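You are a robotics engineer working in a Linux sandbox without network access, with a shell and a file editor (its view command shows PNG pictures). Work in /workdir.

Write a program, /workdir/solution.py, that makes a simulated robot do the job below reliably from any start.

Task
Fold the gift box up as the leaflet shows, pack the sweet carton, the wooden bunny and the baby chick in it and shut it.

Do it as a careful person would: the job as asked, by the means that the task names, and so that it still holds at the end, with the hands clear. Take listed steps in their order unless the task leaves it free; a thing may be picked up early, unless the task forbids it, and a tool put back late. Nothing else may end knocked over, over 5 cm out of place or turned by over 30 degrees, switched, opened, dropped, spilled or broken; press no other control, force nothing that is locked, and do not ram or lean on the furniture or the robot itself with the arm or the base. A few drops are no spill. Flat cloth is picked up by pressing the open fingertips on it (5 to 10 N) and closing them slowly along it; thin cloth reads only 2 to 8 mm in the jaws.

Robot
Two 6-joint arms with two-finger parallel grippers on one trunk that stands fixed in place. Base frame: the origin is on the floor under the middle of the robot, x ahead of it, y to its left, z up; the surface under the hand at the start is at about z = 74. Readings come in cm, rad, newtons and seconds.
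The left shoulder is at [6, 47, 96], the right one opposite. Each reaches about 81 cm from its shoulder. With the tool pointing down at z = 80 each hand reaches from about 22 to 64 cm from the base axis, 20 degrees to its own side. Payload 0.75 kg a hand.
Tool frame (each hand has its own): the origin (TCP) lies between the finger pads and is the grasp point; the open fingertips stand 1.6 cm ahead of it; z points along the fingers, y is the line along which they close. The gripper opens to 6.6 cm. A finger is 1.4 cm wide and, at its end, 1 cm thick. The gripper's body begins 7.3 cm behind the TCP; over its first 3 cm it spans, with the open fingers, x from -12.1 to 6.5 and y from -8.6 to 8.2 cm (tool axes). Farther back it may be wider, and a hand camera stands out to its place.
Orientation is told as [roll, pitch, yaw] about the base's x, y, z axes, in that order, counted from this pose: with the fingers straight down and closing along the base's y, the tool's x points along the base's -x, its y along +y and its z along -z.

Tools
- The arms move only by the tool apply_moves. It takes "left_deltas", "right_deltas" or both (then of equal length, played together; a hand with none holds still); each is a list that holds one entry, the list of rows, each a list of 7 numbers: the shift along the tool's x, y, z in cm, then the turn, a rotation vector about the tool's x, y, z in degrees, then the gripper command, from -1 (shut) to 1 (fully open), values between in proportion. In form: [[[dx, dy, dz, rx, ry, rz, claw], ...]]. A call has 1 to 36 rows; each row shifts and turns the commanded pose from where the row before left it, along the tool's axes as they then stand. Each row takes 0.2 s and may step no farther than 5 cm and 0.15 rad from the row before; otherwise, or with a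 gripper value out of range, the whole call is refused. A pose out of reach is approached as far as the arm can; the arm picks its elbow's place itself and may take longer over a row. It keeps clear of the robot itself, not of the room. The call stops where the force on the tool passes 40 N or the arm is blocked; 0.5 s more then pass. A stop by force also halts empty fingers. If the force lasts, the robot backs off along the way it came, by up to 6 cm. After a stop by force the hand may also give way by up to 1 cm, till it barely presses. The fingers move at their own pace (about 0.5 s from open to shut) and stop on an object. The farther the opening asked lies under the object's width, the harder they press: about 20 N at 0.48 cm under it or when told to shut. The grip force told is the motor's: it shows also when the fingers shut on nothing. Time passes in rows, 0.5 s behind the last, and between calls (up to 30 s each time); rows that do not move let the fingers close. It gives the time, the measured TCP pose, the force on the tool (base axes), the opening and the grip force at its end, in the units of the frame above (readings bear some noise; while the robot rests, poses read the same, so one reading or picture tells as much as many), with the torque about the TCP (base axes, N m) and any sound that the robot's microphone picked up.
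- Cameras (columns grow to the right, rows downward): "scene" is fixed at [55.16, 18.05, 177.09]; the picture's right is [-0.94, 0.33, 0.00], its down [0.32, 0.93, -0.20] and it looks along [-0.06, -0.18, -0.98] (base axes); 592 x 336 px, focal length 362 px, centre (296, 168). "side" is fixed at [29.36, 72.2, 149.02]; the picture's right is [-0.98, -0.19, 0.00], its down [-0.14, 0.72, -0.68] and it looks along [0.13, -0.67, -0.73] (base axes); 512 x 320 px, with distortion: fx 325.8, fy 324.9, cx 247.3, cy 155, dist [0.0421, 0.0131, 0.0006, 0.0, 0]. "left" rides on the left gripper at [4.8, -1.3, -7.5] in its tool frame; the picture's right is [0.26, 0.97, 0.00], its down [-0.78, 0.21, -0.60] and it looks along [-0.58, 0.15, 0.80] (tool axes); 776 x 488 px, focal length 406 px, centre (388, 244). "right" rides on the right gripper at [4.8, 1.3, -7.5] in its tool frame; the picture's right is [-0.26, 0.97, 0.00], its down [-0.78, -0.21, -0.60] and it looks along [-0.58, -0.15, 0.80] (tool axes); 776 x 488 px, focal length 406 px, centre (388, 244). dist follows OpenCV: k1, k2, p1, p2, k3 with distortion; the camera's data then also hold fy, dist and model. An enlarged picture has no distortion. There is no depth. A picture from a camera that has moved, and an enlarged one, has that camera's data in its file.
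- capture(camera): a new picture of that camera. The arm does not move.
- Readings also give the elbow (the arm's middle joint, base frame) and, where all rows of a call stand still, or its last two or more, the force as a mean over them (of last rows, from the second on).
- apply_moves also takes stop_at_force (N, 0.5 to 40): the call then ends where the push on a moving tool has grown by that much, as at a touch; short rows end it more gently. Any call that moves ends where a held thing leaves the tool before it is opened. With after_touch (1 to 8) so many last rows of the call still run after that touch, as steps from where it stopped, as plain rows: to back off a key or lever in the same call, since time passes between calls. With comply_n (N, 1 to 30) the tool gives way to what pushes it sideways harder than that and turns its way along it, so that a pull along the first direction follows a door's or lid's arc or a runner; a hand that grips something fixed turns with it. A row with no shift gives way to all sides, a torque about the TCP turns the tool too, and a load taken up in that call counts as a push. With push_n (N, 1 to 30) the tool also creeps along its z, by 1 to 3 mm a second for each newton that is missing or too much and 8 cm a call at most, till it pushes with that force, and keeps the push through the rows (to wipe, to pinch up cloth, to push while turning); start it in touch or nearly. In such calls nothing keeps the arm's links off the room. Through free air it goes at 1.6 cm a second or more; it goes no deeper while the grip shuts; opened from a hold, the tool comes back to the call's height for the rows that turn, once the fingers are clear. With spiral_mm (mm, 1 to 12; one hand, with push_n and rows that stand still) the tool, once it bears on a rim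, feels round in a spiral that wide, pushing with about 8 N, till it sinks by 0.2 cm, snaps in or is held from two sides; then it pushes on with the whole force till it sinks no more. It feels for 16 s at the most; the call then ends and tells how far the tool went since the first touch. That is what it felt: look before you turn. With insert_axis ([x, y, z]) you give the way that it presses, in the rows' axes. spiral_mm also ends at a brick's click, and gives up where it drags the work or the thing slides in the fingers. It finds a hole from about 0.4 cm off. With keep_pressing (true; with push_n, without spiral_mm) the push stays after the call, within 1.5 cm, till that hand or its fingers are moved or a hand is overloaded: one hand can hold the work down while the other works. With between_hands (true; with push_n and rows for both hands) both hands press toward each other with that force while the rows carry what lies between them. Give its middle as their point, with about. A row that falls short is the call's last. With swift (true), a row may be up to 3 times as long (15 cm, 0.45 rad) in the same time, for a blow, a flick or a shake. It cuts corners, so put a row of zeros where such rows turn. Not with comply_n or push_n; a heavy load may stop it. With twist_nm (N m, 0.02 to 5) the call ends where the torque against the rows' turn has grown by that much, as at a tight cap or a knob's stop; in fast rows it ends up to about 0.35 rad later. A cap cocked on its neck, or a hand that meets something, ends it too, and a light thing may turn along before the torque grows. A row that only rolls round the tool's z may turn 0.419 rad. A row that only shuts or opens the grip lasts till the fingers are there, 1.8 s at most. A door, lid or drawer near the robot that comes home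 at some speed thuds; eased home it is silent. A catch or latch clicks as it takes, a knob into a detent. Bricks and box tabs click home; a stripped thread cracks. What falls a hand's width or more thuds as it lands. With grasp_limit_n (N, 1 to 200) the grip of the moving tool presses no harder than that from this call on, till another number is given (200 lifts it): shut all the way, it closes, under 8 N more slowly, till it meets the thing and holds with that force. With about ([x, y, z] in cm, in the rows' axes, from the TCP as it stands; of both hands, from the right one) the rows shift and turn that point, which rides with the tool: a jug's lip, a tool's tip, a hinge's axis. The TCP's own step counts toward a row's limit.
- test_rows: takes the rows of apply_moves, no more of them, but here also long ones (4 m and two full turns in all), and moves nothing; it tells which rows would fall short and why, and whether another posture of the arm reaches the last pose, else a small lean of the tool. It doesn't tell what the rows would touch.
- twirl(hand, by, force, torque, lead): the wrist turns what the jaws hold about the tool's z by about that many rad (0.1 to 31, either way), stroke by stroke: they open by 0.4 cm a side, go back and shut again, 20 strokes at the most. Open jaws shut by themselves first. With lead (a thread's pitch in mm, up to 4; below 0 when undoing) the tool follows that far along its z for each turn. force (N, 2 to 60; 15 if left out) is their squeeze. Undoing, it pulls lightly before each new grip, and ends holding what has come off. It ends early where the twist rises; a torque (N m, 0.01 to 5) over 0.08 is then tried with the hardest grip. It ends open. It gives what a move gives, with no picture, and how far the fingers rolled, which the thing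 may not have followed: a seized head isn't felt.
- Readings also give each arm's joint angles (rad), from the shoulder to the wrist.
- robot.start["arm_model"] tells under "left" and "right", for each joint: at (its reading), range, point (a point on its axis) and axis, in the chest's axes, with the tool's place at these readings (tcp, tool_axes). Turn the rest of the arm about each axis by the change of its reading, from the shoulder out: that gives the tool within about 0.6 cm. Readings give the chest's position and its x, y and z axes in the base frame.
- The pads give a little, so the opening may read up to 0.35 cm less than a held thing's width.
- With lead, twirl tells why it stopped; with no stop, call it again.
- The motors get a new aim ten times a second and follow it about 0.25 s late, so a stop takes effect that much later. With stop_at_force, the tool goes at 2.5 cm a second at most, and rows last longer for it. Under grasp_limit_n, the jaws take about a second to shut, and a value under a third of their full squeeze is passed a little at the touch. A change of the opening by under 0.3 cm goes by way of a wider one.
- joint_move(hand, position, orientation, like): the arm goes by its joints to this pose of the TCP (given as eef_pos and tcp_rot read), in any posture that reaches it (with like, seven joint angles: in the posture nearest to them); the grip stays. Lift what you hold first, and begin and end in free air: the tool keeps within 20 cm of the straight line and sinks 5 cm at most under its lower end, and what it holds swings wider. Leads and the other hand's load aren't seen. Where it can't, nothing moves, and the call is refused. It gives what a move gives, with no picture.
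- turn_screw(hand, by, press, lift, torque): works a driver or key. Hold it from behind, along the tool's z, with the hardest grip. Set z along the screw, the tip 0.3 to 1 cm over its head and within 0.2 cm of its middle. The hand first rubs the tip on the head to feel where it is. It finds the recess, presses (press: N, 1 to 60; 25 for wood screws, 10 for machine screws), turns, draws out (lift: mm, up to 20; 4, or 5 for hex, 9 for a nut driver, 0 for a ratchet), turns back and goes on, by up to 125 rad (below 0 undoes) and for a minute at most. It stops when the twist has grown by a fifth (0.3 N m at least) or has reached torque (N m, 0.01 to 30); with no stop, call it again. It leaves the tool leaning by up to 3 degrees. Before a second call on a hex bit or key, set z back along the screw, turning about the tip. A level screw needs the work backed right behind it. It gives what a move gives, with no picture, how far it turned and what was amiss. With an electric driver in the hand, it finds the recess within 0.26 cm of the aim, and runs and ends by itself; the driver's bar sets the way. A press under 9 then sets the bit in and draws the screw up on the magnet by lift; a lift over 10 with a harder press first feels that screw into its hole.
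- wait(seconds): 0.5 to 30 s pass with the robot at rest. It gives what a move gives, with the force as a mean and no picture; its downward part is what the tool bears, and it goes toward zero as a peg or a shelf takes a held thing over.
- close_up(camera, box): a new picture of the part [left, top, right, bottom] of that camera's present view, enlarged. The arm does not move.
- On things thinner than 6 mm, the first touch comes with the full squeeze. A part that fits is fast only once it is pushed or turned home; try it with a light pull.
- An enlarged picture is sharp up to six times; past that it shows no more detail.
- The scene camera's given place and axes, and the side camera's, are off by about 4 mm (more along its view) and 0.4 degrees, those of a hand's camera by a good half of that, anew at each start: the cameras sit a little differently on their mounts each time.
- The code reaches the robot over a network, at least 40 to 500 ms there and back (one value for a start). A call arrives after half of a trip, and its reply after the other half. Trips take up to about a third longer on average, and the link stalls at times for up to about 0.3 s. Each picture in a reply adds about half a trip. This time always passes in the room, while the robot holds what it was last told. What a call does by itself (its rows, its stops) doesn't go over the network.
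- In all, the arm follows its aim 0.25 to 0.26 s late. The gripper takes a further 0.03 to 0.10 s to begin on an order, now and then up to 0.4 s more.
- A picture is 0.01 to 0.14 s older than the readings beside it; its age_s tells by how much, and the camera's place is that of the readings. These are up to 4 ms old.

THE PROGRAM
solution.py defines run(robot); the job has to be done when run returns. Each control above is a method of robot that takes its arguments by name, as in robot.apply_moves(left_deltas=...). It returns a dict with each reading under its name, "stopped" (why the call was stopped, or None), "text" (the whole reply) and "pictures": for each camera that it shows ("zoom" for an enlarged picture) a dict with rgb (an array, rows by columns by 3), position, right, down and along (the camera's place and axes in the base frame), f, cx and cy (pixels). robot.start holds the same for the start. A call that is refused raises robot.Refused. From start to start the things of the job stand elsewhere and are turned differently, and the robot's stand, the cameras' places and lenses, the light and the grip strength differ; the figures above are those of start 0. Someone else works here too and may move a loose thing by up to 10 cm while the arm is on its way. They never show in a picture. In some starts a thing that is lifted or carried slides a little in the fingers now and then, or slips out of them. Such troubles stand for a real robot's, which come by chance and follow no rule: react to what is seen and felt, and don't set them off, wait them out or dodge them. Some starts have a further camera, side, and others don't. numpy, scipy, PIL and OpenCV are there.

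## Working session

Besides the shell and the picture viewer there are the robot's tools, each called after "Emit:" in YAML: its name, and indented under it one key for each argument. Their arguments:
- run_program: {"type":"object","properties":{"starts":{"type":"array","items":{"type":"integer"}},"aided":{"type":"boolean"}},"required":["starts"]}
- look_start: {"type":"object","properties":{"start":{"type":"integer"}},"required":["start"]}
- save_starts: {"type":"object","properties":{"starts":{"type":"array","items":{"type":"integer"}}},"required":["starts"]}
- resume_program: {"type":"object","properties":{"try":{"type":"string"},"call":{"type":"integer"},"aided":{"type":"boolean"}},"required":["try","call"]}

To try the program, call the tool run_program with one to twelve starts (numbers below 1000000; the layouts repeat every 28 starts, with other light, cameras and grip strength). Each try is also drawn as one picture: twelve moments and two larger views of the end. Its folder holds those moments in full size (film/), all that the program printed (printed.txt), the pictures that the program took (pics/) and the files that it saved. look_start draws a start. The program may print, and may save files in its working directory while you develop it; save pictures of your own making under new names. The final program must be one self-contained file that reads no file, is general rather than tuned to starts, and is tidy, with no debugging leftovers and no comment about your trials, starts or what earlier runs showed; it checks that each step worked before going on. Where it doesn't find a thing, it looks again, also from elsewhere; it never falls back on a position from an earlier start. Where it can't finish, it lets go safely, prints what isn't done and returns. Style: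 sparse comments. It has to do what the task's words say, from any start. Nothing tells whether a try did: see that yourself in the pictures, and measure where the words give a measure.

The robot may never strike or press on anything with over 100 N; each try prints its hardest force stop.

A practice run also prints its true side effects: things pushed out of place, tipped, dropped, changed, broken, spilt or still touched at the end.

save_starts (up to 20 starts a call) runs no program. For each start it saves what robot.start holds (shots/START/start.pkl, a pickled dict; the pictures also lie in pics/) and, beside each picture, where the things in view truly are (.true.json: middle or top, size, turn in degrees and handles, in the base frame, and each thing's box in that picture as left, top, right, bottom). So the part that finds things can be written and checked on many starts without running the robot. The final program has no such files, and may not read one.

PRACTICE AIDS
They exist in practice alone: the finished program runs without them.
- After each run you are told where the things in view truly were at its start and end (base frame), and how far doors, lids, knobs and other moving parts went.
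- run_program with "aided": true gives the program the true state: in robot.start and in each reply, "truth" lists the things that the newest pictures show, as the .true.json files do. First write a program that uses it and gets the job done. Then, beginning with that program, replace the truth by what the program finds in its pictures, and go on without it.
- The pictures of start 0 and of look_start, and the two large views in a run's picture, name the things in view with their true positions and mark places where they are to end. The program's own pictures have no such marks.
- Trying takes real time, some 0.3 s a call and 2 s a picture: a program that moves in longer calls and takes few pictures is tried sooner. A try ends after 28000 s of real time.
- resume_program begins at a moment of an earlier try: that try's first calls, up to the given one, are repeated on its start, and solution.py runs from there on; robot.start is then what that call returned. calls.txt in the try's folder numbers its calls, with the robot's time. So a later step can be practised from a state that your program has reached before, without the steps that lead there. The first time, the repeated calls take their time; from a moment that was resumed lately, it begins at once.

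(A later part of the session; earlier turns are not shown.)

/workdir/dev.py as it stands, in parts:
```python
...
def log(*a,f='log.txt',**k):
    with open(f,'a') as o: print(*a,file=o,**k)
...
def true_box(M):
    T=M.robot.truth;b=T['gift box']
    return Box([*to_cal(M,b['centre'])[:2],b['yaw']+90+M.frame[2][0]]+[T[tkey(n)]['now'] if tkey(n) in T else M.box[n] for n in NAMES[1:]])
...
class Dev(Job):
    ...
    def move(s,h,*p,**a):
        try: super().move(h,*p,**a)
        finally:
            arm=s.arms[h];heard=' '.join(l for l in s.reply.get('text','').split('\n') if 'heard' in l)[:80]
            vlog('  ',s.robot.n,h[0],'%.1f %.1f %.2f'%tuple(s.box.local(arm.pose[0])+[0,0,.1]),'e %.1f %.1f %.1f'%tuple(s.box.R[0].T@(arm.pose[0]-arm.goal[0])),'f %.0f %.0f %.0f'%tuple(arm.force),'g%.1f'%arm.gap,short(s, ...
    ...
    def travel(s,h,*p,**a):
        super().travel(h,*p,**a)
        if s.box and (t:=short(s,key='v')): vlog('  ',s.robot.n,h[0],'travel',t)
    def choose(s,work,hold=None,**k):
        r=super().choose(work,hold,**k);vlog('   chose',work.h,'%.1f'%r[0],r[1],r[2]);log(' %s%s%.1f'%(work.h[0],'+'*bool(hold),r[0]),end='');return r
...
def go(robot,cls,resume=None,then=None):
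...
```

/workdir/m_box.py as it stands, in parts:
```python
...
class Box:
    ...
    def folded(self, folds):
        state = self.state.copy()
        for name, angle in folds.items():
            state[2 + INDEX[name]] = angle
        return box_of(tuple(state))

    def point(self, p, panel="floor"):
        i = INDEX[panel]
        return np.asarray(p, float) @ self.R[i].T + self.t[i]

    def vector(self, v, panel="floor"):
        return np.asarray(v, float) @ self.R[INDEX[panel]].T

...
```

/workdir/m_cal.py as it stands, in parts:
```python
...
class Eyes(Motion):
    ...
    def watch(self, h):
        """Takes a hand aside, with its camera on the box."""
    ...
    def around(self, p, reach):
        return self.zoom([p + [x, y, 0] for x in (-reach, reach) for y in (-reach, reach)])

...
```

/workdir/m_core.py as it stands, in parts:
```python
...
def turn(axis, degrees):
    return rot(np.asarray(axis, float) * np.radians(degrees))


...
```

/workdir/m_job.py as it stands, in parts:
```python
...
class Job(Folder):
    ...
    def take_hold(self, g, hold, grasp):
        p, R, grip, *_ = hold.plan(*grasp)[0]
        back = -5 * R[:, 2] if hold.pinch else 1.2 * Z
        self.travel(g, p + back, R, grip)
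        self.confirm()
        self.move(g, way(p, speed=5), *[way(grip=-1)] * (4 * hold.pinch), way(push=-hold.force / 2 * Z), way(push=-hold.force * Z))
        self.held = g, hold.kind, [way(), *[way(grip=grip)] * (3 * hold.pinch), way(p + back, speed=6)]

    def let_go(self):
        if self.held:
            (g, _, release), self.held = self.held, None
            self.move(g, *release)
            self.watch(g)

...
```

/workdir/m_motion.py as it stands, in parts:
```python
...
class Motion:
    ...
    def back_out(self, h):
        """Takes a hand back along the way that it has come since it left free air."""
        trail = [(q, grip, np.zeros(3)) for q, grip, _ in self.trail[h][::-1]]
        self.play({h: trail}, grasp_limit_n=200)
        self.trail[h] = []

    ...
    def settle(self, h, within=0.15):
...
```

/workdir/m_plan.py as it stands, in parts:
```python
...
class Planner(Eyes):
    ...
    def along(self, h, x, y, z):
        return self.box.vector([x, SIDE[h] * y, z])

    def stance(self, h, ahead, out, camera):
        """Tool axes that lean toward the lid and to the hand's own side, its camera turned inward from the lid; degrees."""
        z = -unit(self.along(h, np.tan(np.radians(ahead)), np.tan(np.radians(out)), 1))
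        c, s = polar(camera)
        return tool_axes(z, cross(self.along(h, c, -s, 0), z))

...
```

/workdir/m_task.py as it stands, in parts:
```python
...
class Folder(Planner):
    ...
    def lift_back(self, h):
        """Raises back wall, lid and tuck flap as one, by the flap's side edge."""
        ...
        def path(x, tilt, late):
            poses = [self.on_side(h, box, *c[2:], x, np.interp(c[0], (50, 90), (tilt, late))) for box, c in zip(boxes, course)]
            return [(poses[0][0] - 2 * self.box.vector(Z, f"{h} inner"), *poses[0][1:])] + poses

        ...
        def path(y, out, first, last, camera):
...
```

```bash
cd /workdir; cat > ex1.py <<'E'
from dev import *
def exp(M,N=16):
    rng=np.random.default_rng(int(M.box.state[0]*1000)%9973)
    h='left';arm=M.arms[h]
    step=M.lift_back(h);room,opt,grasp=M.choose(step,step.hold)
    M.watch(h);M.take_hold('right',step.hold,grasp)
    for i in range(N):
        M.around(M.box.point([20,0,0]),12);M.box=true_box(M).folded({'back':0,'lid':0,'tuck':0})
        M.around(M.box.point([24,0,0]),4)
        y0=M.box.state[2]
        P=rng.choice([2.5,3.5,4.5]);l0=rng.choice([-1,-4,-8]);yaw=rng.choice([0,12,25]);tail=rng.choice([0,1.5,3]);rows=rng.choice([2,4,8]);l1=rng.choice([4,12,20])
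        tilt=opt[0]+rng.choice([-6,0,10]) if opt[0]<25 else opt[0]
        inward, ahead = M.along(h, 0, -1, 0), M.box.vector(X)
        def pose(z):
            R = turn(ahead, -np.interp(z, (0, 1), (l0, l1))) @ M.stance(h, -tilt, 0, -yaw)
            return M.at(h, WIDE + 17.7, 7.84, z) - R[:, 1] * np.sign(R[:, 1] @ inward) + 0.7 * R[:, 0] * np.sign(R[:, 0] @ ahead), R
        p,R=pose(0)
        try:
            M.travel(h, p - 1.3 * inward + Z, R, -1);M.settle(h)
            M.move(h, way(p - 1.3 * inward, speed=3), way(push=-5 * Z))
            error = (arm.pose[0] - p) * Z
            M.move(h, way(p + error, push=P * inward - 5 * Z, speed=2), *[way(push=P * inward - f * Z) for f in (4, 3, 2)])
            d=(arm.pose[0]-p)@inward
            error = error + np.interp(d, (-1.3, -0.4, 0, 0.6), (-0.9, 0, 0, 0.6)) * inward
            M.move(h, way(p + error, push=P * inward - tail * Z))
            d2=(arm.pose[0]-p)@inward;z2=arm.pose[0][2]-p[2]
            zs=list((np.arange(1,rows+1)/rows)**1.3)+[1.8]
            M.move(h,*[way(pose(z)[0]+error,pose(z)[1],push=P*inward,speed=12) for z in zs])
            T=M.robot.truth;up=T['gift box tuck flap']['centre'][2]-74.1
            d3=(arm.pose[0]-pose(1.8)[0])@inward
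            M.move(h,way(pose(1.8)[0]-1.5*inward,speed=12))
            M.around(M.box.point([0,0,0]),4)
            log('T',int(up>.8),'P',P,'l0',l0,'yaw',yaw,'tail',tail,'rows',rows,'l1',l1,'tilt %.0f up %.1f ez %.2f d %.2f d2 %.2f z2 %.2f d3 %.2f dyaw %.1f'%(tilt,up,error[2],d,d2,z2,d3,true_box(M).state[2]-y0),f='trials.txt')
        except Failed as e:
            log('F',e,f='trials.txt');M.back_out(h)
    M.let_go()
E
cat > solution.py <<'E'
import sys;sys.path.insert(0,'/workdir')
from ex1 import *
def run(robot): go(robot,Aided,then=exp)
E
```

```text
(no output)
```

Emit:
run_program:
  starts: [0,2,10,21,22,5]
  aided: true

```text
start 0: the program ran to its end; ended at 258 s after 189 calls; force stops 0; side effects: none; picture: runs/064_start0/film.png
truly, at the start (base frame, cm): gift box middle [36.9, 21.0, 74.1], turned -96.0 degrees; sweet carton middle [56.2, -12.0, 75.5], turned -46.0 degrees; gift box inside top [37.3, 21.0, 74.2], turned -96.0 degrees; wooden bunny middle [50.6, -18.0, 75.3], turned -136.0 degrees; baby chick middle [44.6, -23.3, 76.1], turned -46.0 degrees; gift box right inner wall middle [34.8, 2.6, 74.1], turned to 0.0 degrees (shut 90.0, open 0.0); gift box right front ear middle [27.5, 10.8, 74.1], turned to -0.0 degrees (shut 90.0, open 0.0); gift box front wall middle [28.6, 22.0, 74.1], turned to -0.0 degrees (shut 90.0, open 0.0); gift box right outer wall middle [35.5, 9.0, 74.1], turned to -0.0 degrees (shut 90.0, open 0.0); gift box right wall top middle [35.2, 5.8, 74.1], turned to 0.0 degrees (shut 90.0, open 0.0); gift tray middle [50.5, -17.6, 74.5], turned -46.0 degrees; gift box right back ear middle [43.8, 9.0, 74.1], turned to 0.0 degrees (shut 90.0, open 0.0); gift box back wall middle [45.2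, 20.1, 74.1], turned to -0.0 degrees (shut 90.0, open 0.0); gift box left front ear middle [30.0, 33.1, 74.1], turned to -0.0 degrees (shut 90.0, open 0.0); gift box left outer wall middle [38.2, 33.1, 74.1], turned to -0.0 degrees (shut 90.0, open 0.0); gift box left back ear middle [46.3, 31.2, 74.1], turned to 0.0 degrees (shut 90.0, open 0.0)
truly, at the end (base frame, cm): gift box middle [38.8, 19.9, 74.1], turned -114.0 degrees; sweet carton middle [56.2, -12.0, 75.5], turned -46.0 degrees; gift box inside top [39.2, 19.7, 74.2], turned -114.0 degrees; wooden bunny middle [50.6, -18.0, 75.3], turned -136.0 degrees; baby chick middle [44.6, -23.3, 76.1], turned -46.0 degrees; gift box left lid wing middle [58.4, 22.5, 74.1], turned to 0.5 degrees (shut 90.0, open 0.0); gift box tuck flap middle [61.2, 9.7, 74.1], turned to 0.3 degrees (shut 90.0, open 0.0); gift box lid middle [53.9, 13.0, 74.1], turned to 0.0 degrees (shut 90.0, open 0.0); gift box left back ear middle [50.9, 26.7, 74.1], turned to 0.0 degrees (shut 90.0, open 0.0); gift box back wall middle [46.5, 16.4, 74.1], turned to -0.0 degrees (shut 90.0, open 0.0); gift box right lid wing middle [49.7, 3.4, 74.1], turned to 0.4 degrees (shut 90.0, open 0.0); gift box right inner wall middle [31.2, 3.0, 74.1], turned to -0.0 degrees (shut 90.0, open 0.0); gift box left outer wall middle [43.8, 30.9, 74.1], turned to 0.2 degrees (shut 90.0, open 0.0); gift box right wall top middle [32.5, 5.9, 74.1], turned to -0.0 degrees (shut 90.0, open 0.0); gift box left wall top middle [45.2, 33.8, 74.1], turned to -0.2 degrees (shut 90.0, open 0.0); gift box right back ear middle [41.7, 6.3, 74.1], turned to 0.0 degrees (shut 90.0, open 0.0)
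truly, parts that move: gift box right inner wall turns from 90 (shut) to 0 (open) degrees: 0 at the start, 0 to 0 on the way, -0 at the end; gift box right front ear turns from 90 (shut) to 0 (open) degrees: -0 at the start, -0 to -0 on the way, 0 at the end; gift box front wall turns from 90 (shut) to 0 (open) degrees: -0 at the start, -0 to 0.2 on the way, 0.2 at the end; gift box right outer wall turns from 90 (shut) to 0 (open) degrees: -0 at the start, -0 to -0 on the way, 0 at the end; gift box right wall top turns from 90 (shut) to 0 (open) degrees: 0 at the start, 0 to 0 on the way, -0 at the end; gift box right back ear turns from 90 (shut) to 0 (open) degrees: 0 at the start, 0 to 0 on the way, 0 at the end; gift box back wall turns from 90 (shut) to 0 (open) degrees: -0 at the start, -0 to 4.7 on the way, -0 at the end; gift box left front ear turns from 90 (shut) to 0 (open) degrees: -0 at the start, -0 to -0 on the way, -0 at the end

start 2: the program ran to its end; ended at 336 s after 222 calls; force stops 0; side effects: none; picture: runs/064_start2/film.png
truly, at the start (base frame, cm): gift box middle [28.3, 2.4, 74.1], turned -115.0 degrees; sweet carton middle [41.9, -26.7, 75.5], turned -64.0 degrees; gift box inside top [28.6, 2.2, 74.2], turned -115.0 degrees; wooden bunny middle [34.7, -30.7, 75.3], turned -154.0 degrees; baby chick middle [27.3, -33.9, 76.1], turned -64.0 degrees; gift tray middle [34.7, -30.3, 74.5], turned -64.0 degrees; gift box back wall middle [35.8, -1.2, 74.1], turned to -0.0 degrees (shut 90.0, open 0.0); gift box front wall middle [20.7, 6.0, 74.1], turned to 0.0 degrees (shut 90.0, open 0.0); gift box right lid wing middle [38.9, -14.2, 74.1], turned to 0.0 degrees (shut 90.0, open 0.0); gift box left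 outer wall middle [33.4, 13.4, 74.1], turned to -0.0 degrees (shut 90.0, open 0.0); gift box right outer wall middle [23.1, -8.5, 74.1], turned to -0.0 degrees (shut 90.0, open 0.0); gift box left back ear middle [40.4, 9.0, 74.1], turned to 0.0 degrees (shut 90.0, open 0.0); gift box left front ear middle [25.6, 16.0, 74.1], turned to -0.0 degrees (shut 90.0, open 0.0); gift box right back ear middle [30.9, -11.2, 74.1], turned to 0.0 degrees (shut 90.0, open 0.0); gift box left wall top middle [34.8, 16.3, 74.1], turned to 0.0 degrees (shut 90.0, open 0.0); gift box right wall top middle [21.7, -11.4, 74.1], turned to 0.0 degrees (shut 90.0, open 0.0)
truly, at the end (base frame, cm): gift box middle [27.8, 2.5, 74.1], turned -122.0 degrees; sweet carton middle [41.9, -26.7, 75.5], turned -64.0 degrees; gift box inside top [28.1, 2.3, 74.2], turned -122.0 degrees; wooden bunny middle [34.7, -30.7, 75.3], turned -154.0 degrees; baby chick middle [27.3, -33.9, 76.1], turned -64.0 degrees; gift box left lid wing middle [47.5, 2.6, 74.1], turned to 0.4 degrees (shut 90.0, open 0.0); gift box tuck flap middle [48.6, -10.4, 74.1], turned to 0.1 degrees (shut 90.0, open 0.0); gift box lid middle [41.9, -6.2, 74.1], turned to -0.1 degrees (shut 90.0, open 0.0); box leaflet middle [67.2, -4.0, 87.3], turned -102.0 degrees; gift box left back ear middle [40.6, 7.7, 74.1], turned to 0.4 degrees (shut 90.0, open 0.0); gift box back wall middle [34.9, -1.9, 74.1], turned to 0.1 degrees (shut 90.0, open 0.0); gift box right lid wing middle [36.4, -15.2, 74.1], turned to 0.4 degrees (shut 90.0, open 0.0); gift box left outer wall middle [34.2, 12.8, 74.1], turned to 0.1 degrees (shut 90.0, open 0.0); gift box left wall top middle [35.9, 15.5, 74.1], turned to -0.0 degrees (shut 90.0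, open 0.0); gift box left inner wall middle [37.5, 18.2, 74.1], turned to -0.0 degrees (shut 90.0, open 0.0); gift box right inner wall middle [18.0, -13.2, 74.1], turned to -0.0 degrees (shut 90.0, open 0.0)
truly, parts that move: gift box back wall turns from 90 (shut) to 0 (open) degrees: -0 at the start, -0 to 4.1 on the way, 0.1 at the end; gift box front wall turns from 90 (shut) to 0 (open) degrees: 0 at the start, 0 to 0.2 on the way, 0.2 at the end; gift box right lid wing turns from 90 (shut) to 0 (open) degrees: 0 at the start, 0 to 0.4 on the way, 0.4 at the end; gift box left outer wall turns from 90 (shut) to 0 (open) degrees: -0 at the start, -0 to 0.3 on the way, 0.1 at the end; gift box right outer wall turns from 90 (shut) to 0 (open) degrees: -0 at the start, -0 to 0.1 on the way, 0 at the end; gift box left back ear turns from 90 (shut) to 0 (open) degrees: 0 at the start, 0 to 0.4 on the way, 0.4 at the end; gift box left front ear turns from 90 (shut) to 0 (open) degrees: -0 at the start, -0 to 0.3 on the way, 0.3 at the end; gift box right back ear turns from 90 (shut) to 0 (open) degrees: 0 at the start, 0 to 0.2 on the way, 0.2 at the end

start 10: the program ran to its end; ended at 300 s after 201 calls; force stops 0; side effects: none; picture: runs/064_start10/film.png
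truly, at the start (base frame, cm): gift box middle [30.8, 11.4, 74.1], turned -59.0 degrees; sweet carton middle [40.8, -21.2, 75.5], turned -10.0 degrees; gift box inside top [31.2, 11.6, 74.2], turned -59.0 degrees; wooden bunny middle [39.8, -29.4, 75.3], turned -100.0 degrees; baby chick middle [38.0, -37.2, 76.1], turned -10.0 degrees; gift tray middle [39.4, -29.1, 74.5], turned -10.0 degrees; gift box front wall middle [23.7, 7.1, 74.1], turned to 0.0 degrees (shut 90.0, open 0.0); gift box right front ear middle [29.6, -2.4, 74.1], turned to -0.0 degrees (shut 90.0, open 0.0); gift box right outer wall middle [37.1, 1.0, 74.1], turned to -0.0 degrees (shut 90.0, open 0.0); gift box right wall top middle [38.7, -1.8, 74.1], turned to 0.0 degrees (shut 90.0, open 0.0); checked napkin middle [46.5, -60.1, 75.5]; gift box right inner wall middle [40.4, -4.5, 74.1], turned to 0.0 degrees (shut 90.0, open 0.0); gift box back wall middle [38.0, 15.7, 74.1], turned to -0.0 degrees (shut 90.0, open 0.0); gift box right back ear middle [43.6, 6.0, 74.1], turned to 0.0 degrees (shut 90.0, open 0.0); gift box left front ear middle [18.0, 16.7, 74.1], turned to -0.0 degrees (shut 90.0, open 0.0); gift box left outer wall middle [24.6, 21.7, 74.1], turned to -0.0 degrees (shut 90.0, open 0.0)
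truly, at the end (base frame, cm): gift box middle [31.2, 11.2, 74.1], turned -66.0 degrees; sweet carton middle [40.8, -21.2, 75.5], turned -10.0 degrees; gift box inside top [31.6, 11.4, 74.2], turned -66.0 degrees; wooden bunny middle [39.8, -29.4, 75.3], turned -100.0 degrees; baby chick middle [38.0, -37.2, 76.1], turned -10.0 degrees; gift box left lid wing middle [42.1, 27.7, 74.1], turned to 0.1 degrees (shut 90.0, open 0.0); gift box tuck flap middle [53.6, 21.4, 74.1], turned to -0.3 degrees (shut 90.0, open 0.0); gift box lid middle [46.3, 18.1, 74.1], turned to 0.1 degrees (shut 90.0, open 0.0); gift box left back ear middle [34.1, 24.8, 74.1], turned to 0.1 degrees (shut 90.0, open 0.0); gift box back wall middle [38.8, 14.7, 74.1], turned to -0.0 degrees (shut 90.0, open 0.0); gift box right lid wing middle [50.8, 8.6, 74.1], turned to 0.2 degrees (shut 90.0, open 0.0); gift box left outer wall middle [26.2, 22.2, 74.1], turned to 0.2 degrees (shut 90.0, open 0.0); gift box left wall top middle [24.9, 25.2, 74.1], turned to -0.0 degrees (shut 90.0, open 0.0); gift box left inner wall middle [23.6, 28.1, 74.1], turned to -0.0 degrees (shut 90.0, open 0.0); gift box right front ear middle [28.4, -2.3, 74.1], turned to 0.0 degrees (shut 90.0, open 0.0); box leaflet middle [68.2, 16.8, 87.3], turned -83.0 degrees
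truly, parts that move: gift box front wall turns from 90 (shut) to 0 (open) degrees: 0 at the start, 0 to 0.2 on the way, 0.2 at the end; gift box right front ear turns from 90 (shut) to 0 (open) degrees: -0 at the start, -0 to -0 on the way, 0 at the end; gift box right outer wall turns from 90 (shut) to 0 (open) degrees: -0 at the start, -0 to 0.5 on the way, 0.2 at the end; gift box right wall top turns from 90 (shut) to 0 (open) degrees: 0 at the start, 0 to 0 on the way, -0 at the end; gift box right inner wall turns from 90 (shut) to 0 (open) degrees: 0 at the start, 0 to 0 on the way, -0 at the end; gift box back wall turns from 90 (shut) to 0 (open) degrees: -0 at the start, -0 to 5.2 on the way, -0 at the end; gift box right back ear turns from 90 (shut) to 0 (open) degrees: 0 at the start, 0 to 0 on the way, 0 at the end; gift box left front ear turns from 90 (shut) to 0 (open) degrees: -0 at the start, -0 to 0.1 on the way, 0.1 at the end

start 21: the program ran to its end; ended at 294 s after 205 calls; force stops 0; side effects: none; picture: runs/064_start21/film.png
truly, at the start (base frame, cm): gift box middle [33.1, 17.9, 74.1], turned -100.0 degrees; sweet carton middle [49.7, -19.6, 75.5], turned -123.0 degrees; gift box inside top [33.5, 17.9, 74.2], turned -100.0 degrees; wooden bunny middle [42.6, -15.5, 75.3], turned 147.0 degrees; baby chick middle [36.1, -10.8, 76.1], turned -123.0 degrees; gift tray middle [43.0, -15.3, 74.5], turned -123.0 degrees; gift box right inner wall middle [29.8, -0.3, 74.1], turned to 0.0 degrees (shut 90.0, open 0.0); gift box front wall middle [25.0, 19.5, 74.1], turned to 0.0 degrees (shut 90.0, open 0.0); gift box right wall top middle [30.3, 2.9, 74.1], turned to 0.0 degrees (shut 90.0, open 0.0);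 gift box right outer wall middle [30.9, 6.0, 74.1], turned to -0.0 degrees (shut 90.0, open 0.0); gift box right front ear middle [23.1, 8.4, 74.1], turned to -0.0 degrees (shut 90.0, open 0.0); gift box back wall middle [41.4, 16.4, 74.1], turned to -0.0 degrees (shut 90.0, open 0.0); gift box right back ear middle [39.2, 5.4, 74.1], turned to 0.0 degrees (shut 90.0, open 0.0); gift box left front ear middle [27.1, 30.4, 74.1], turned to -0.0 degrees (shut 90.0, open 0.0); gift box left outer wall middle [35.3, 29.8, 74.1], turned to -0.0 degrees (shut 90.0, open 0.0); gift box left back ear middle [43.2, 27.5, 74.1], turned to 0.0 degrees (shut 90.0, open 0.0)
truly, at the end (base frame, cm): gift box middle [34.6, 17.3, 74.1], turned -132.0 degrees; sweet carton middle [49.7, -19.6, 75.5], turned -122.0 degrees; gift box inside top [34.9, 17.1, 74.2], turned -132.0 degrees; wooden bunny middle [42.5, -15.6, 75.3], turned 148.0 degrees; baby chick middle [36.0, -10.9, 76.1], turned -123.0 degrees; gift box left lid wing middle [54.0, 13.9, 74.1], turned to 0.2 degrees (shut 90.0, open 0.0); gift box tuck flap middle [52.7, 0.9, 74.1], turned to 0.2 degrees (shut 90.0, open 0.0); gift box lid middle [46.9, 6.2, 74.1], turned to -0.0 degrees (shut 90.0, open 0.0); gift box left back ear middle [48.1, 20.1, 74.1], turned to 0.3 degrees (shut 90.0, open 0.0); gift box back wall middle [40.8, 11.7, 74.1], turned to 0.0 degrees (shut 90.0, open 0.0); box leaflet middle [74.6, 23.9, 87.3], turned -96.0 degrees; gift box left outer wall middle [42.7, 26.3, 74.1], turned to 0.0 degrees (shut 90.0, open 0.0); gift box left wall top middle [44.9, 28.7, 74.1], turned to -0.0 degrees (shut 90.0, open 0.0); gift box left inner wall middle [47.0, 31.0, 74.1], turned to -0.0 degrees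 (shut 90.0, open 0.0); gift box right lid wing middle [39.9, -1.7, 74.1], turned to 1.2 degrees (shut 90.0, open 0.0); gift box right back ear middle [33.1, 3.5, 74.1], turned to 0.2 degrees (shut 90.0, open 0.0)
truly, parts that move: gift box right inner wall turns from 90 (shut) to 0 (open) degrees: 0 at the start, 0 to 0 on the way, -0 at the end; gift box front wall turns from 90 (shut) to 0 (open) degrees: 0 at the start, 0 to 0.2 on the way, 0.2 at the end; gift box right wall top turns from 90 (shut) to 0 (open) degrees: 0 at the start, 0 to 0 on the way, -0 at the end; gift box right outer wall turns from 90 (shut) to 0 (open) degrees: -0 at the start, -0 to 0.1 on the way, 0 at the end; gift box right front ear turns from 90 (shut) to 0 (open) degrees: -0 at the start, -0 to 0.2 on the way, 0.2 at the end; gift box back wall turns from 90 (shut) to 0 (open) degrees: -0 at the start, -0 to 4.2 on the way, 0 at the end; gift box right back ear turns from 90 (shut) to 0 (open) degrees: 0 at the start, 0 to 0.2 on the way, 0.2 at the end; gift box left front ear turns from 90 (shut) to 0 (open) degrees: -0 at the start, -0 to -0 on the way, -0 at the end

start 22: the program ran to its end; ended at 325 s after 212 calls; force stops 0; side effects: none; picture: runs/064_start22/film.png
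truly, at the start (base frame, cm): gift box middle [38.1, 10.8, 74.1], turned -83.0 degrees; sweet carton middle [43.1, -22.4, 75.5], turned -16.0 degrees; gift box inside top [38.5, 10.8, 74.2], turned -83.0 degrees; wooden bunny middle [41.3, -30.4, 75.3], turned -106.0 degrees; baby chick middle [38.7, -38.0, 76.1], turned -16.0 degrees; gift tray middle [40.9, -30.1, 74.5], turned -16.0 degrees; gift box right inner wall middle [40.4, -7.6, 74.1], turned to 0.0 degrees (shut 90.0, open 0.0); gift box front wall middle [29.9, 9.7, 74.1], turned to 0.0 degrees (shut 90.0, open 0.0); gift box right wall top middle [40.0, -4.4, 74.1], turned to 0.0 degrees (shut 90.0, open 0.0); gift box right front ear middle [31.4, -1.3, 74.1], turned to -0.0 degrees (shut 90.0, open 0.0); gift box right outer wall middle [39.6, -1.2, 74.1], turned to -0.0 degrees (shut 90.0, open 0.0); gift box left front ear middle [28.6, 20.9, 74.1], turned to -0.0 degrees (shut 90.0, open 0.0); gift box back wall middle [46.4, 11.8, 74.1], turned to -0.0 degrees (shut 90.0, open 0.0); gift box right back ear middle [47.6, 0.7, 74.1], turned to 0.0 degrees (shut 90.0, open 0.0); gift box left outer wall middle [36.6, 22.8, 74.1], turned to -0.0 degrees (shut 90.0, open 0.0); gift box left wall top middle [36.2, 26.0, 74.1], turned to 0.0 degrees (shut 90.0, open 0.0)
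truly, at the end (base frame, cm): gift box middle [38.7, 10.9, 74.1], turned -93.0 degrees; sweet carton middle [43.1, -22.4, 75.5], turned -16.0 degrees; gift box inside top [39.1, 10.9, 74.2], turned -93.0 degrees; wooden bunny middle [41.3, -30.4, 75.3], turned -106.0 degrees; baby chick middle [38.7, -38.0, 76.1], turned -16.0 degrees; gift box left lid wing middle [55.9, 20.6, 74.1], turned to 0.7 degrees (shut 90.0, open 0.0); gift box tuck flap middle [63.2, 9.7, 74.1], turned to 0.0 degrees (shut 90.0, open 0.0); gift box lid middle [55.3, 10.1, 74.1], turned to -0.0 degrees (shut 90.0, open 0.0); gift box left back ear middle [47.4, 21.7, 74.1], turned to 0.1 degrees (shut 90.0, open 0.0); gift box back wall middle [47.1, 10.5, 74.1], turned to 0.0 degrees (shut 90.0, open 0.0); gift box right lid wing middle [54.9, -0.4, 74.1], turned to 0.4 degrees (shut 90.0, open 0.0); gift box right inner wall middle [37.8, -7.6, 74.1], turned to -0.0 degrees (shut 90.0, open 0.0); gift box left outer wall middle [39.3, 23.0, 74.1], turned to 0.1 degrees (shut 90.0, open 0.0); gift box left wall top middle [39.4, 26.2, 74.1], turned to -0.2 degrees (shut 90.0, open 0.0); gift box right wall top middle [38.0, -4.4, 74.1], turned to -0.0 degrees (shut 90.0, open 0.0); gift box left inner wall middle [39.6, 29.4, 74.1], turned to -0.1 degrees (shut 90.0, open 0.0)
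truly, parts that move: gift box right inner wall turns from 90 (shut) to 0 (open) degrees: 0 at the start, 0 to 0 on the way, -0 at the end; gift box front wall turns from 90 (shut) to 0 (open) degrees: 0 at the start, 0 to 0.1 on the way, 0.1 at the end; gift box right wall top turns from 90 (shut) to 0 (open) degrees: 0 at the start, 0 to 0 on the way, -0 at the end; gift box right front ear turns from 90 (shut) to 0 (open) degrees: -0 at the start, -0 to -0 on the way, 0 at the end; gift box right outer wall turns from 90 (shut) to 0 (open) degrees: -0 at the start, -0 to 0.4 on the way, 0.3 at the end; gift box left front ear turns from 90 (shut) to 0 (open) degrees: -0 at the start, -0 to -0 on the way, 0 at the end; gift box back wall turns from 90 (shut) to 0 (open) degrees: -0 at the start, -0 to 4.7 on the way, 0 at the end; gift box right back ear turns from 90 (shut) to 0 (open) degrees: 0 at the start, 0 to 0.1 on the way, 0 at the end

start 5: the program ran to its end; ended at 281 s after 209 calls; force stops 0; side effects: none; picture: runs/064_start5/film.png
truly, at the start (base frame, cm): gift box middle [34.9, 8.1, 74.1], turned -87.0 degrees; sweet carton middle [54.2, -16.2, 75.5], turned -12.0 degrees; gift box inside top [35.3, 8.1, 74.2], turned -87.0 degrees; wooden bunny middle [52.9, -24.3, 75.3], turned -102.0 degrees; baby chick middle [50.8, -32.0, 76.1], turned -12.0 degrees; gift box right inner wall middle [35.8, -10.4, 74.1], turned to 0.0 degrees (shut 90.0, open 0.0); gift box right wall top middle [35.6, -7.2, 74.1], turned to 0.0 degrees (shut 90.0, open 0.0); gift box right outer wall middle [35.5, -4.0, 74.1], turned to -0.0 degrees (shut 90.0, open 0.0); gift tray middle [52.5, -24.0, 74.5], turned -12.0 degrees; gift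 box right back ear middle [43.6, -2.7, 74.1], turned to 0.0 degrees (shut 90.0, open 0.0); gift box right front ear middle [27.2, -3.5, 74.1], turned to -0.0 degrees (shut 90.0, open 0.0); gift box front wall middle [26.6, 7.7, 74.1], turned to 0.0 degrees (shut 90.0, open 0.0); gift box right lid wing middle [52.1, -1.6, 74.1], turned to 0.0 degrees (shut 90.0, open 0.0); gift box left front ear middle [26.2, 18.9, 74.1], turned to -0.0 degrees (shut 90.0, open 0.0); gift box left outer wall middle [34.3, 20.2, 74.1], turned to -0.0 degrees (shut 90.0, open 0.0); gift box back wall middle [43.2, 8.5, 74.1], turned to -0.0 degrees (shut 90.0, open 0.0)
truly, at the end (base frame, cm): gift box middle [35.3, 8.2, 74.1], turned -95.0 degrees; sweet carton middle [54.2, -16.2, 75.5], turned -12.0 degrees; gift box inside top [35.7, 8.2, 74.2], turned -95.0 degrees; wooden bunny middle [52.9, -24.3, 75.3], turned -102.0 degrees; baby chick middle [50.8, -32.0, 76.1], turned -12.0 degrees; gift box left lid wing middle [52.9, 17.3, 74.1], turned to 0.5 degrees (shut 90.0, open 0.0); gift box tuck flap middle [59.8, 6.2, 74.1], turned to -0.3 degrees (shut 90.0, open 0.0); gift box lid middle [51.9, 6.8, 74.1], turned to 0.1 degrees (shut 90.0, open 0.0); gift box left back ear middle [44.4, 18.7, 74.1], turned to 0.1 degrees (shut 90.0, open 0.0); gift box back wall middle [43.7, 7.5, 74.1], turned to 0.0 degrees (shut 90.0, open 0.0); gift box right inner wall middle [33.8, -10.2, 74.2], turned to -0.0 degrees (shut 90.0, open 0.0); gift box right lid wing middle [51.1, -3.6, 74.1], turned to 0.5 degrees (shut 90.0, open 0.0); gift box right wall top middle [34.1, -7.1, 74.1], turned to -0.0 degrees (shut 90.0, open 0.0); gift box left outer wall middle [36.3, 20.3, 74.1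], turned to 0.0 degrees (shut 90.0, open 0.0); gift box left wall top middle [36.6, 23.5, 74.1], turned to -0.1 degrees (shut 90.0, open 0.0); gift box right outer wall middle [34.3, -3.8, 74.1], turned to 0.3 degrees (shut 90.0, open 0.0)
truly, parts that move: gift box right inner wall turns from 90 (shut) to 0 (open) degrees: 0 at the start, 0 to 0 on the way, -0 at the end; gift box right wall top turns from 90 (shut) to 0 (open) degrees: 0 at the start, 0 to 0 on the way, -0 at the end; gift box right outer wall turns from 90 (shut) to 0 (open) degrees: -0 at the start, -0 to 0.5 on the way, 0.3 at the end; gift box right back ear turns from 90 (shut) to 0 (open) degrees: 0 at the start, 0 to 0.1 on the way, 0.1 at the end; gift box right front ear turns from 90 (shut) to 0 (open) degrees: -0 at the start, -0 to -0 on the way, 0 at the end; gift box front wall turns from 90 (shut) to 0 (open) degrees: 0 at the start, 0 to 0.2 on the way, 0.2 at the end; gift box right lid wing turns from 90 (shut) to 0 (open) degrees: 0 at the start, 0 to 0.5 on the way, 0.5 at the end; gift box left front ear turns from 90 (shut) to 0 (open) degrees: -0 at the start, -0 to -0 on the way, 0 at the end
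```

```bash
cd /workdir; for r in runs/064_*; do echo $r; cut -c1-150 $r/log.txt | head -3; cut -c3- $r/trials.txt| sed 's/tail/tl/;s/rows/r/;s/tilt/t/;s/yaw/y/g'; done
```

```text
runs/064_start0
cal [37.1 21.1 -6.4] [36.9 21.  -6. ] [array([ 0.2,  0.3, -0.3, -1.1,  0. ,  0.5]), array([ 0.7,  0.6, -0.6, -2.5, -0.1,  0.8])] {'carton': (array([ 5
DONE
189 257s cpu31
1 P 4.5 l0 -8 y 25 tl 0.0 r 8 l1 12 t 13 up 2.2 ez -0.14 d 0.26 d2 0.77 z2 0.14 d3 1.06 dy -3.0
1 P 3.5 l0 -8 y 0 tl 3.0 r 2 l1 20 t 7 up 2.2 ez -0.14 d -0.24 d2 -0.24 z2 -0.17 d3 0.36 dy -1.0
1 P 3.5 l0 -8 y 0 tl 0.0 r 2 l1 12 t 23 up 2.2 ez -0.14 d 0.07 d2 0.34 z2 -0.01 d3 0.57 dy -1.0
1 P 4.5 l0 -4 y 25 tl 3.0 r 2 l1 20 t 7 up 2.4 ez -0.13 d 0.40 d2 0.50 z2 -0.12 d3 1.20 dy -3.0
1 P 4.5 l0 -8 y 12 tl 3.0 r 4 l1 4 t 7 up 2.1 ez -0.15 d -0.18 d2 -0.18 z2 -0.18 d3 1.03 dy -3.0
1 P 2.5 l0 -8 y 12 tl 0.0 r 4 l1 12 t 23 up 1.8 ez -0.16 d 0.09 d2 0.15 z2 -0.07 d3 0.38 dy -1.0
1 P 3.5 l0 -4 y 0 tl 1.5 r 4 l1 12 t 23 up 1.8 ez -0.15 d 0.01 d2 0.14 z2 -0.11 d3 0.41 dy -1.0
1 P 2.5 l0 -1 y 0 tl 1.5 r 2 l1 12 t 23 up 1.7 ez -0.13 d -0.94 d2 -0.14 z2 -0.10 d3 -0.03 dy 0.0
0 P 3.5 l0 -8 y 25 tl 1.5 r 2 l1 12 t 23 up 0.0 ez -0.04 d 0.09 d2 0.27 z2 -0.01 d3 1.27 dy -1.0
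0 P 4.5 l0 -8 y 25 tl 3.0 r 2 l1 20 t 23 up 0.0 ez -0.04 d 0.19 d2 0.64 z2 0.04 d3 2.36 dy -2.0
0 P 3.5 l0 -1 y 12 tl 0.0 r 2 l1 4 t 23 up 0.0 ez 0.00 d 0.35 d2 0.56 z2 0.17 d3 1.67 dy -2.0
the left hand can't reach [64.4 19.7 75.1]
the left hand can't reach [63.8 18.4 74.6]
the left hand can't reach [64.7 19.3 75.3]
the left hand can't reach [64.7 19.3 75.2]
the left hand can't reach [63.8 18.5 74.1]
runs/064_start10
cal [31.  11.  31.1] [30.8 11.4 31. ] [array([-1. , -0.1, -0.3,  3.7, -0.1,  1.7]), array([ 1.4,  0.2, -0.2, -4.3, -0.6, -5.8])] {'carton': (array([ 4
DONE
201 300s cpu28
0 P 3.5 l0 -8 y 25 tl 0.0 r 4 l1 12 t 24 up 0.0 ez 0.19 d 0.21 d2 0.35 z2 0.29 d3 0.89 dy -1.0
0 P 4.5 l0 -8 y 0 tl 3.0 r 2 l1 20 t 8 up 0.0 ez 0.12 d -0.01 d2 0.01 z2 0.09 d3 0.41 dy 0.0
0 P 2.5 l0 -4 y 12 tl 1.5 r 8 l1 4 t 24 up 0.0 ez 0.13 d 0.21 d2 0.23 z2 0.13 d3 0.77 dy -1.0
0 P 4.5 l0 -4 y 25 tl 1.5 r 8 l1 12 t 14 up 0.0 ez 0.16 d 0.03 d2 0.06 z2 0.17 d3 0.91 dy 0.0
0 P 3.5 l0 -1 y 25 tl 0.0 r 2 l1 4 t 24 up 0.0 ez 0.37 d 0.61 d2 1.26 z2 0.65 d3 1.35 dy 0.0
0 P 2.5 l0 -1 y 12 tl 0.0 r 8 l1 4 t 24 up 0.0 ez 0.23 d 0.24 d2 0.32 z2 0.25 d3 0.92 dy -1.0
0 P 3.5 l0 -1 y 12 tl 0.0 r 8 l1 4 t 8 up 0.0 ez 0.14 d -0.03 d2 0.11 z2 0.18 d3 0.83 dy 0.0
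0 P 3.5 l0 -1 y 25 tl 1.5 r 2 l1 20 t 14 up 0.0 ez 0.25 d 0.68 d2 0.79 z2 0.34 d3 1.25 dy -1.0
0 P 2.5 l0 -8 y 12 tl 0.0 r 2 l1 12 t 14 up 0.0 ez 0.06 d -0.28 d2 0.05 z2 0.10 d3 0.49 dy 0.0
0 P 2.5 l0 -4 y 12 tl 1.5 r 2 l1 4 t 14 up 0.0 ez 0.12 d 0.12 d2 0.14 z2 0.12 d3 0.72 dy 0.0
0 P 2.5 l0 -4 y 25 tl 1.5 r 4 l1 12 t 24 up 0.0 ez 0.32 d 0.53 d2 0.65 z2 0.33 d3 1.09 dy 0.0
0 P 4.5 l0 -8 y 25 tl 3.0 r 4 l1 20 t 8 up 0.0 ez 0.09 d 0.24 d2 0.25 z2 0.10 d3 0.83 dy -1.0
0 P 2.5 l0 -8 y 12 tl 3.0 r 2 l1 4 t 8 up 0.0 ez 0.08 d -0.31 d2 0.04 z2 0.10 d3 0.63 dy 0.0
1 P 4.5 l0 -8 y 0 tl 3.0 r 4 l1 12 t 14 up 1.5 ez 0.09 d 0.08 d2 0.12 z2 0.08 d3 0.32 dy 0.0
0 P 2.5 l0 -1 y 0 tl 1.5 r 4 l1 20 t 24 up 0.0 ez 0.09 d 0.26 d2 0.28 z2 0.12 d3 0.84 dy -1.0
0 P 4.5 l0 -4 y 25 tl 1.5 r 4 l1 12 t 14 up 0.0 ez 0.17 d 0.13 d2 0.17 z2 0.20 d3 0.84 dy -1.0
runs/064_start2
cal [ 27.8   2.5 -25.3] [ 28.3   2.4 -25. ] [array([-0.1, -0.4,  0.8,  0.1,  0.3, -1.3]), array([ 0.5, -0.3,  0.1, -0.6,  0.7, -1.5])] {'carton': (arr
DONE
222 336s cpu30
1 P 3.5 l0 -4 y 0 tl 0.0 r 2 l1 4 t 34 up 1.8 ez -0.11 d 0.18 d2 0.27 z2 -0.07 d3 0.53 dy -1.0
0 P 2.5 l0 -8 y 12 tl 1.5 r 2 l1 20 t 34 up 0.0 ez -0.06 d -0.02 d2 0.07 z2 -0.05 d3 0.60 dy 0.0
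0 P 4.5 l0 -1 y 12 tl 1.5 r 4 l1 12 t 34 up 0.0 ez 0.10 d 0.61 d2 0.71 z2 0.11 d3 2.71 dy -1.0
1 P 4.5 l0 -4 y 0 tl 1.5 r 8 l1 12 t 34 up 1.7 ez -0.13 d 0.07 d2 0.08 z2 -0.11 d3 0.39 dy -1.0
1 P 3.5 l0 -8 y 12 tl 1.5 r 4 l1 20 t 34 up 1.7 ez -0.06 d -0.12 d2 -0.11 z2 -0.05 d3 0.07 dy 0.0
1 P 4.5 l0 -4 y 0 tl 1.5 r 4 l1 4 t 34 up 1.8 ez -0.12 d -0.02 d2 0.02 z2 -0.12 d3 0.40 dy -1.0
0 P 2.5 l0 -4 y 25 tl 1.5 r 4 l1 4 t 34 up 0.0 ez 0.29 d -0.00 d2 0.66 z2 0.33 d3 1.11 dy 0.0
0 P 2.5 l0 -4 y 12 tl 3.0 r 2 l1 12 t 34 up 0.0 ez 0.02 d -0.79 d2 0.10 z2 0.06 d3 0.81 dy 0.0
0 P 2.5 l0 -4 y 12 tl 0.0 r 4 l1 4 t 34 up 0.0 ez 0.01 d -0.85 d2 0.66 z2 0.16 d3 0.73 dy 0.0
0 P 4.5 l0 -4 y 25 tl 0.0 r 4 l1 12 t 34 up 0.0 ez 0.29 d 1.04 d2 2.09 z2 0.54 d3 2.64 dy -1.0
1 P 3.5 l0 -1 y 0 tl 3.0 r 8 l1 12 t 34 up 1.7 ez -0.08 d -0.17 d2 -0.15 z2 -0.06 d3 0.01 dy 0.0
0 P 4.5 l0 -8 y 25 tl 1.5 r 4 l1 4 t 34 up 0.0 ez 0.17 d 0.48 d2 0.78 z2 0.28 d3 2.68 dy 0.0
0 P 4.5 l0 -8 y 25 tl 1.5 r 4 l1 12 t 34 up 0.0 ez 0.17 d 0.67 d2 0.74 z2 0.18 d3 2.83 dy -1.0
1 P 3.5 l0 -4 y 0 tl 1.5 r 4 l1 20 t 34 up 1.8 ez -0.12 d -0.12 d2 -0.10 z2 -0.10 d3 0.24 dy 0.0
0 P 4.5 l0 -4 y 12 tl 3.0 r 2 l1 12 t 34 up 0.0 ez 0.03 d 0.22 d2 0.22 z2 0.02 d3 2.41 dy -1.0
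1 P 2.5 l0 -4 y 0 tl 0.0 r 4 l1 12 t 34 up 1.6 ez -0.12 d -0.21 d2 -0.14 z2 -0.09 d3 -0.02 dy 0.0
runs/064_start21
cal [ 34.   17.5 -11.3] [ 33.1  17.9 -10. ] [array([ 0.8, -0.4,  0.3,  1. , -4.1, -2.3]), array([-0.8, -0.4,  0.9, -0.2, -0.7, -2.4])] {'carton': (arr
DONE
205 293s cpu29
1 P 2.5 l0 -4 y 12 tl 1.5 r 8 l1 20 t 17 up 2.0 ez 0.12 d 0.37 d2 0.36 z2 0.08 d3 0.88 dy -2.0
0 P 4.5 l0 -1 y 12 tl 0.0 r 2 l1 12 t 17 up 0.0 ez 0.15 d 0.64 d2 2.11 z2 0.34 d3 2.67 dy -2.0
0 P 3.5 l0 -1 y 25 tl 1.5 r 4 l1 12 t 11 up 0.0 ez 0.22 d 0.35 d2 0.80 z2 0.23 d3 1.98 dy -2.0
0 P 4.5 l0 -4 y 25 tl 1.5 r 4 l1 12 t 17 up 0.0 ez 0.17 d 0.31 d2 0.98 z2 0.17 d3 2.37 dy -3.0
0 P 2.5 l0 -8 y 0 tl 1.5 r 4 l1 20 t 27 up 0.0 ez 0.04 d -0.10 d2 0.06 z2 0.02 d3 0.60 dy -1.0
0 P 2.5 l0 -1 y 12 tl 3.0 r 4 l1 12 t 27 up 0.0 ez 0.21 d -0.26 d2 -0.18 z2 0.21 d3 1.03 dy 0.0
1 P 2.5 l0 -8 y 12 tl 3.0 r 4 l1 12 t 17 up 1.9 ez 0.04 d 0.11 d2 0.10 z2 0.01 d3 0.68 dy -1.0
0 P 4.5 l0 -8 y 0 tl 1.5 r 2 l1 20 t 17 up 0.0 ez 0.04 d 0.86 d2 0.91 z2 0.02 d3 2.29 dy -5.0
0 P 3.5 l0 -1 y 25 tl 0.0 r 8 l1 20 t 17 up 0.0 ez 0.24 d 1.06 d2 2.63 z2 0.44 d3 2.65 dy -1.0
0 P 3.5 l0 -8 y 25 tl 1.5 r 4 l1 20 t 11 up 0.0 ez 0.05 d 0.13 d2 0.93 z2 0.00 d3 2.05 dy -4.0
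0 P 4.5 l0 -1 y 25 tl 1.5 r 2 l1 12 t 27 up 0.0 ez 0.37 d 1.42 d2 1.76 z2 0.48 d3 2.82 dy -1.0
0 P 3.5 l0 -8 y 25 tl 0.0 r 4 l1 12 t 17 up 0.0 ez 0.06 d 0.10 d2 0.28 z2 0.06 d3 1.36 dy -2.0
the left hand can't reach [60.3 11.1 75.2]
the left hand can't reach [60.2 11.3 75.2]
0 P 4.5 l0 -4 y 25 tl 0.0 r 2 l1 4 t 17 up 0.0 ez 0.16 d 0.22 d2 0.67 z2 0.14 d3 2.86 dy -4.0
1 P 3.5 l0 -8 y 12 tl 0.0 r 8 l1 4 t 17 up 1.9 ez 0.00 d -0.06 d2 0.28 z2 -0.04 d3 1.43 dy -3.0
runs/064_start22
cal [38.3 10.8  7.2] [38.1 10.8  7. ] [array([ 0.1, -0. ,  0. , -0.4, -0.6, -0.4]), array([ 0.1,  0.1,  0.3, -0.4, -1.6, -2.9])] {'carton': (array([ 4
DONE
212 324s cpu30
1 P 4.5 l0 -1 y 0 tl 3.0 r 2 l1 20 t 29 up 1.8 ez -0.02 d 0.11 d2 0.15 z2 -0.02 d3 0.42 dy -1.0
0 P 3.5 l0 -8 y 25 tl 1.5 r 4 l1 12 t 29 up 0.0 ez 0.13 d 0.32 d2 0.56 z2 0.15 d3 1.65 dy 0.0
1 P 3.5 l0 -1 y 12 tl 1.5 r 8 l1 20 t 13 up 1.9 ez 0.06 d 0.25 d2 0.31 z2 0.05 d3 0.51 dy -1.0
1 P 2.5 l0 -8 y 12 tl 0.0 r 8 l1 12 t 13 up 1.8 ez -0.04 d 0.05 d2 0.23 z2 -0.05 d3 0.29 dy 0.0
1 P 3.5 l0 -1 y 0 tl 0.0 r 4 l1 12 t 19 up 2.0 ez -0.01 d 0.24 d2 0.39 z2 -0.01 d3 0.55 dy -1.0
1 P 4.5 l0 -8 y 0 tl 0.0 r 2 l1 4 t 13 up 1.9 ez -0.03 d 0.11 d2 0.24 z2 -0.03 d3 0.46 dy -1.0
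1 P 3.5 l0 -8 y 0 tl 3.0 r 4 l1 4 t 29 up 1.9 ez -0.08 d 0.01 d2 0.05 z2 -0.05 d3 0.12 dy 0.0
1 P 4.5 l0 -1 y 0 tl 0.0 r 4 l1 4 t 29 up 1.8 ez -0.02 d 0.18 d2 0.27 z2 0.01 d3 0.51 dy -1.0
1 P 2.5 l0 -4 y 12 tl 3.0 r 4 l1 12 t 29 up 1.8 ez 0.07 d 0.10 d2 0.10 z2 0.06 d3 0.16 dy 0.0
1 P 4.5 l0 -4 y 0 tl 0.0 r 8 l1 20 t 29 up 2.0 ez -0.04 d 0.30 d2 0.35 z2 0.09 d3 0.58 dy -1.0
1 P 3.5 l0 -1 y 12 tl 1.5 r 8 l1 20 t 13 up 1.8 ez 0.04 d 0.21 d2 0.26 z2 0.05 d3 0.39 dy -1.0
1 P 4.5 l0 -4 y 12 tl 0.0 r 2 l1 12 t 13 up 2.0 ez -0.02 d -0.06 d2 0.20 z2 0.05 d3 0.32 dy 0.0
1 P 3.5 l0 -8 y 0 tl 0.0 r 8 l1 20 t 19 up 2.0 ez -0.06 d 0.26 d2 0.47 z2 -0.01 d3 0.61 dy -1.0
1 P 4.5 l0 -1 y 0 tl 1.5 r 4 l1 20 t 13 up 2.1 ez -0.01 d 0.37 d2 0.41 z2 -0.03 d3 0.71 dy -1.0
1 P 2.5 l0 -1 y 12 tl 1.5 r 2 l1 12 t 19 up 1.8 ez 0.08 d 0.32 d2 0.34 z2 0.06 d3 0.38 dy -1.0
0 P 2.5 l0 -8 y 25 tl 3.0 r 4 l1 4 t 29 up 0.0 ez 0.17 d 0.16 d2 0.44 z2 0.19 d3 1.13 dy 0.0
runs/064_start5
cal [35.1  7.9  3.1] [34.9  8.1  3. ] [array([-1.7, -0.3, -0. ,  4.5,  0.1, -2.9]), array([ 0.7,  0.5, -0.1, -2.5, -0.7, -2.2])] {'carton': (array([ 5
DONE
209 281s cpu31
1 P 3.5 l0 -8 y 0 tl 1.5 r 8 l1 20 t 20 up 1.9 ez 0.01 d 0.13 d2 0.39 z2 0.01 d3 0.41 dy -1.0
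1 P 4.5 l0 -8 y 12 tl 1.5 r 2 l1 4 t 30 up 2.0 ez 0.06 d 0.10 d2 0.12 z2 0.02 d3 0.25 dy -1.0
0 P 3.5 l0 -8 y 25 tl 3.0 r 4 l1 12 t 30 up 0.0 ez 0.20 d -0.14 d2 -0.14 z2 0.18 d3 1.44 dy 0.0
0 P 2.5 l0 -1 y 25 tl 1.5 r 8 l1 12 t 30 up 0.0 ez 0.42 d 0.32 d2 0.34 z2 0.40 d3 1.34 dy 0.0
1 P 4.5 l0 -1 y 12 tl 0.0 r 8 l1 12 t 20 up 2.0 ez 0.17 d 0.08 d2 0.19 z2 0.25 d3 0.35 dy -1.0
1 P 3.5 l0 -8 y 25 tl 3.0 r 4 l1 12 t 20 up 1.8 ez 0.08 d -0.10 d2 -0.10 z2 0.06 d3 0.03 dy 0.0
1 P 4.5 l0 -1 y 0 tl 0.0 r 4 l1 12 t 20 up 2.1 ez 0.04 d -0.04 d2 0.16 z2 0.07 d3 0.32 dy -1.0
1 P 3.5 l0 -4 y 0 tl 3.0 r 8 l1 20 t 20 up 1.7 ez 0.02 d -0.00 d2 0.01 z2 -0.02 d3 0.10 dy 0.0
0 P 3.5 l0 -1 y 25 tl 3.0 r 4 l1 4 t 30 up 0.0 ez 0.42 d 0.84 d2 0.99 z2 0.48 d3 1.98 dy 0.0
1 P 4.5 l0 -8 y 0 tl 3.0 r 2 l1 20 t 30 up 1.8 ez -0.01 d 0.26 d2 0.26 z2 -0.03 d3 0.43 dy -1.0
1 P 4.5 l0 -4 y 12 tl 1.5 r 8 l1 20 t 20 up 1.8 ez 0.08 d -0.00 d2 0.02 z2 0.04 d3 0.24 dy -1.0
1 P 3.5 l0 -1 y 0 tl 0.0 r 2 l1 12 t 30 up 2.0 ez 0.05 d -0.13 d2 -0.11 z2 0.06 d3 0.08 dy 0.0
0 P 4.5 l0 -1 y 25 tl 3.0 r 8 l1 4 t 14 up 0.0 ez 0.21 d 0.60 d2 0.66 z2 0.20 d3 2.69 dy -1.0
0 P 4.5 l0 -1 y 25 tl 0.0 r 8 l1 12 t 20 up 0.0 ez 0.27 d 0.61 d2 2.62 z2 0.63 d3 2.51 dy 0.0
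1 P 3.5 l0 -8 y 25 tl 1.5 r 4 l1 20 t 14 up 1.7 ez 0.04 d 0.22 d2 0.23 z2 0.01 d3 0.32 dy -1.0
1 P 2.5 l0 -1 y 0 tl 1.5 r 2 l1 12 t 14 up 1.9 ez 0.06 d -0.07 d2 -0.07 z2 0.04 d3 -0.01 dy 0.0
```

```bash
cd /workdir; for r in runs/063_* runs/064_*; do echo $r $(stat -c %y $r/pics/000_left.png $r/pics/004_zoom.png $(ls -tr $r/ck_*|head -1) $r/log.txt $r/film.png | cut -c12-19) $(ls $r/pics/*.png | wc -l); done; nproc; uptime
```

```text
runs/063_start0 00:00:00 00:00:00 17:10:53 17:10:53 00:00:00 52
runs/063_start10 00:00:00 00:00:00 17:12:10 17:24:13 00:00:00 47
runs/063_start15 00:00:00 00:00:00 17:08:40 17:09:51 00:00:00 31
runs/063_start2 00:00:00 00:00:00 17:08:38 17:13:18 00:00:00 47
runs/063_start21 00:00:00 00:00:00 17:08:51 17:10:56 00:00:00 56
runs/063_start22 00:00:00 00:00:00 17:08:30 17:10:26 00:00:00 34
runs/064_start0 00:00:00 00:00:00 17:38:11 17:38:11 00:00:00 70
runs/064_start10 00:00:00 00:00:00 17:52:39 17:52:39 00:00:00 75
runs/064_start2 00:00:00 00:00:00 17:39:53 17:39:53 00:00:00 75
runs/064_start21 00:00:00 00:00:00 17:38:48 17:38:48 00:00:00 73
runs/064_start22 00:00:00 00:00:00 17:39:37 17:39:37 00:00:00 75
runs/064_start5 00:00:00 00:00:00 17:38:51 17:38:51 00:00:00 75
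2
 17:54:51 up  1:23,  0 users,  load average: 0.03, 0.02, 0.11
```

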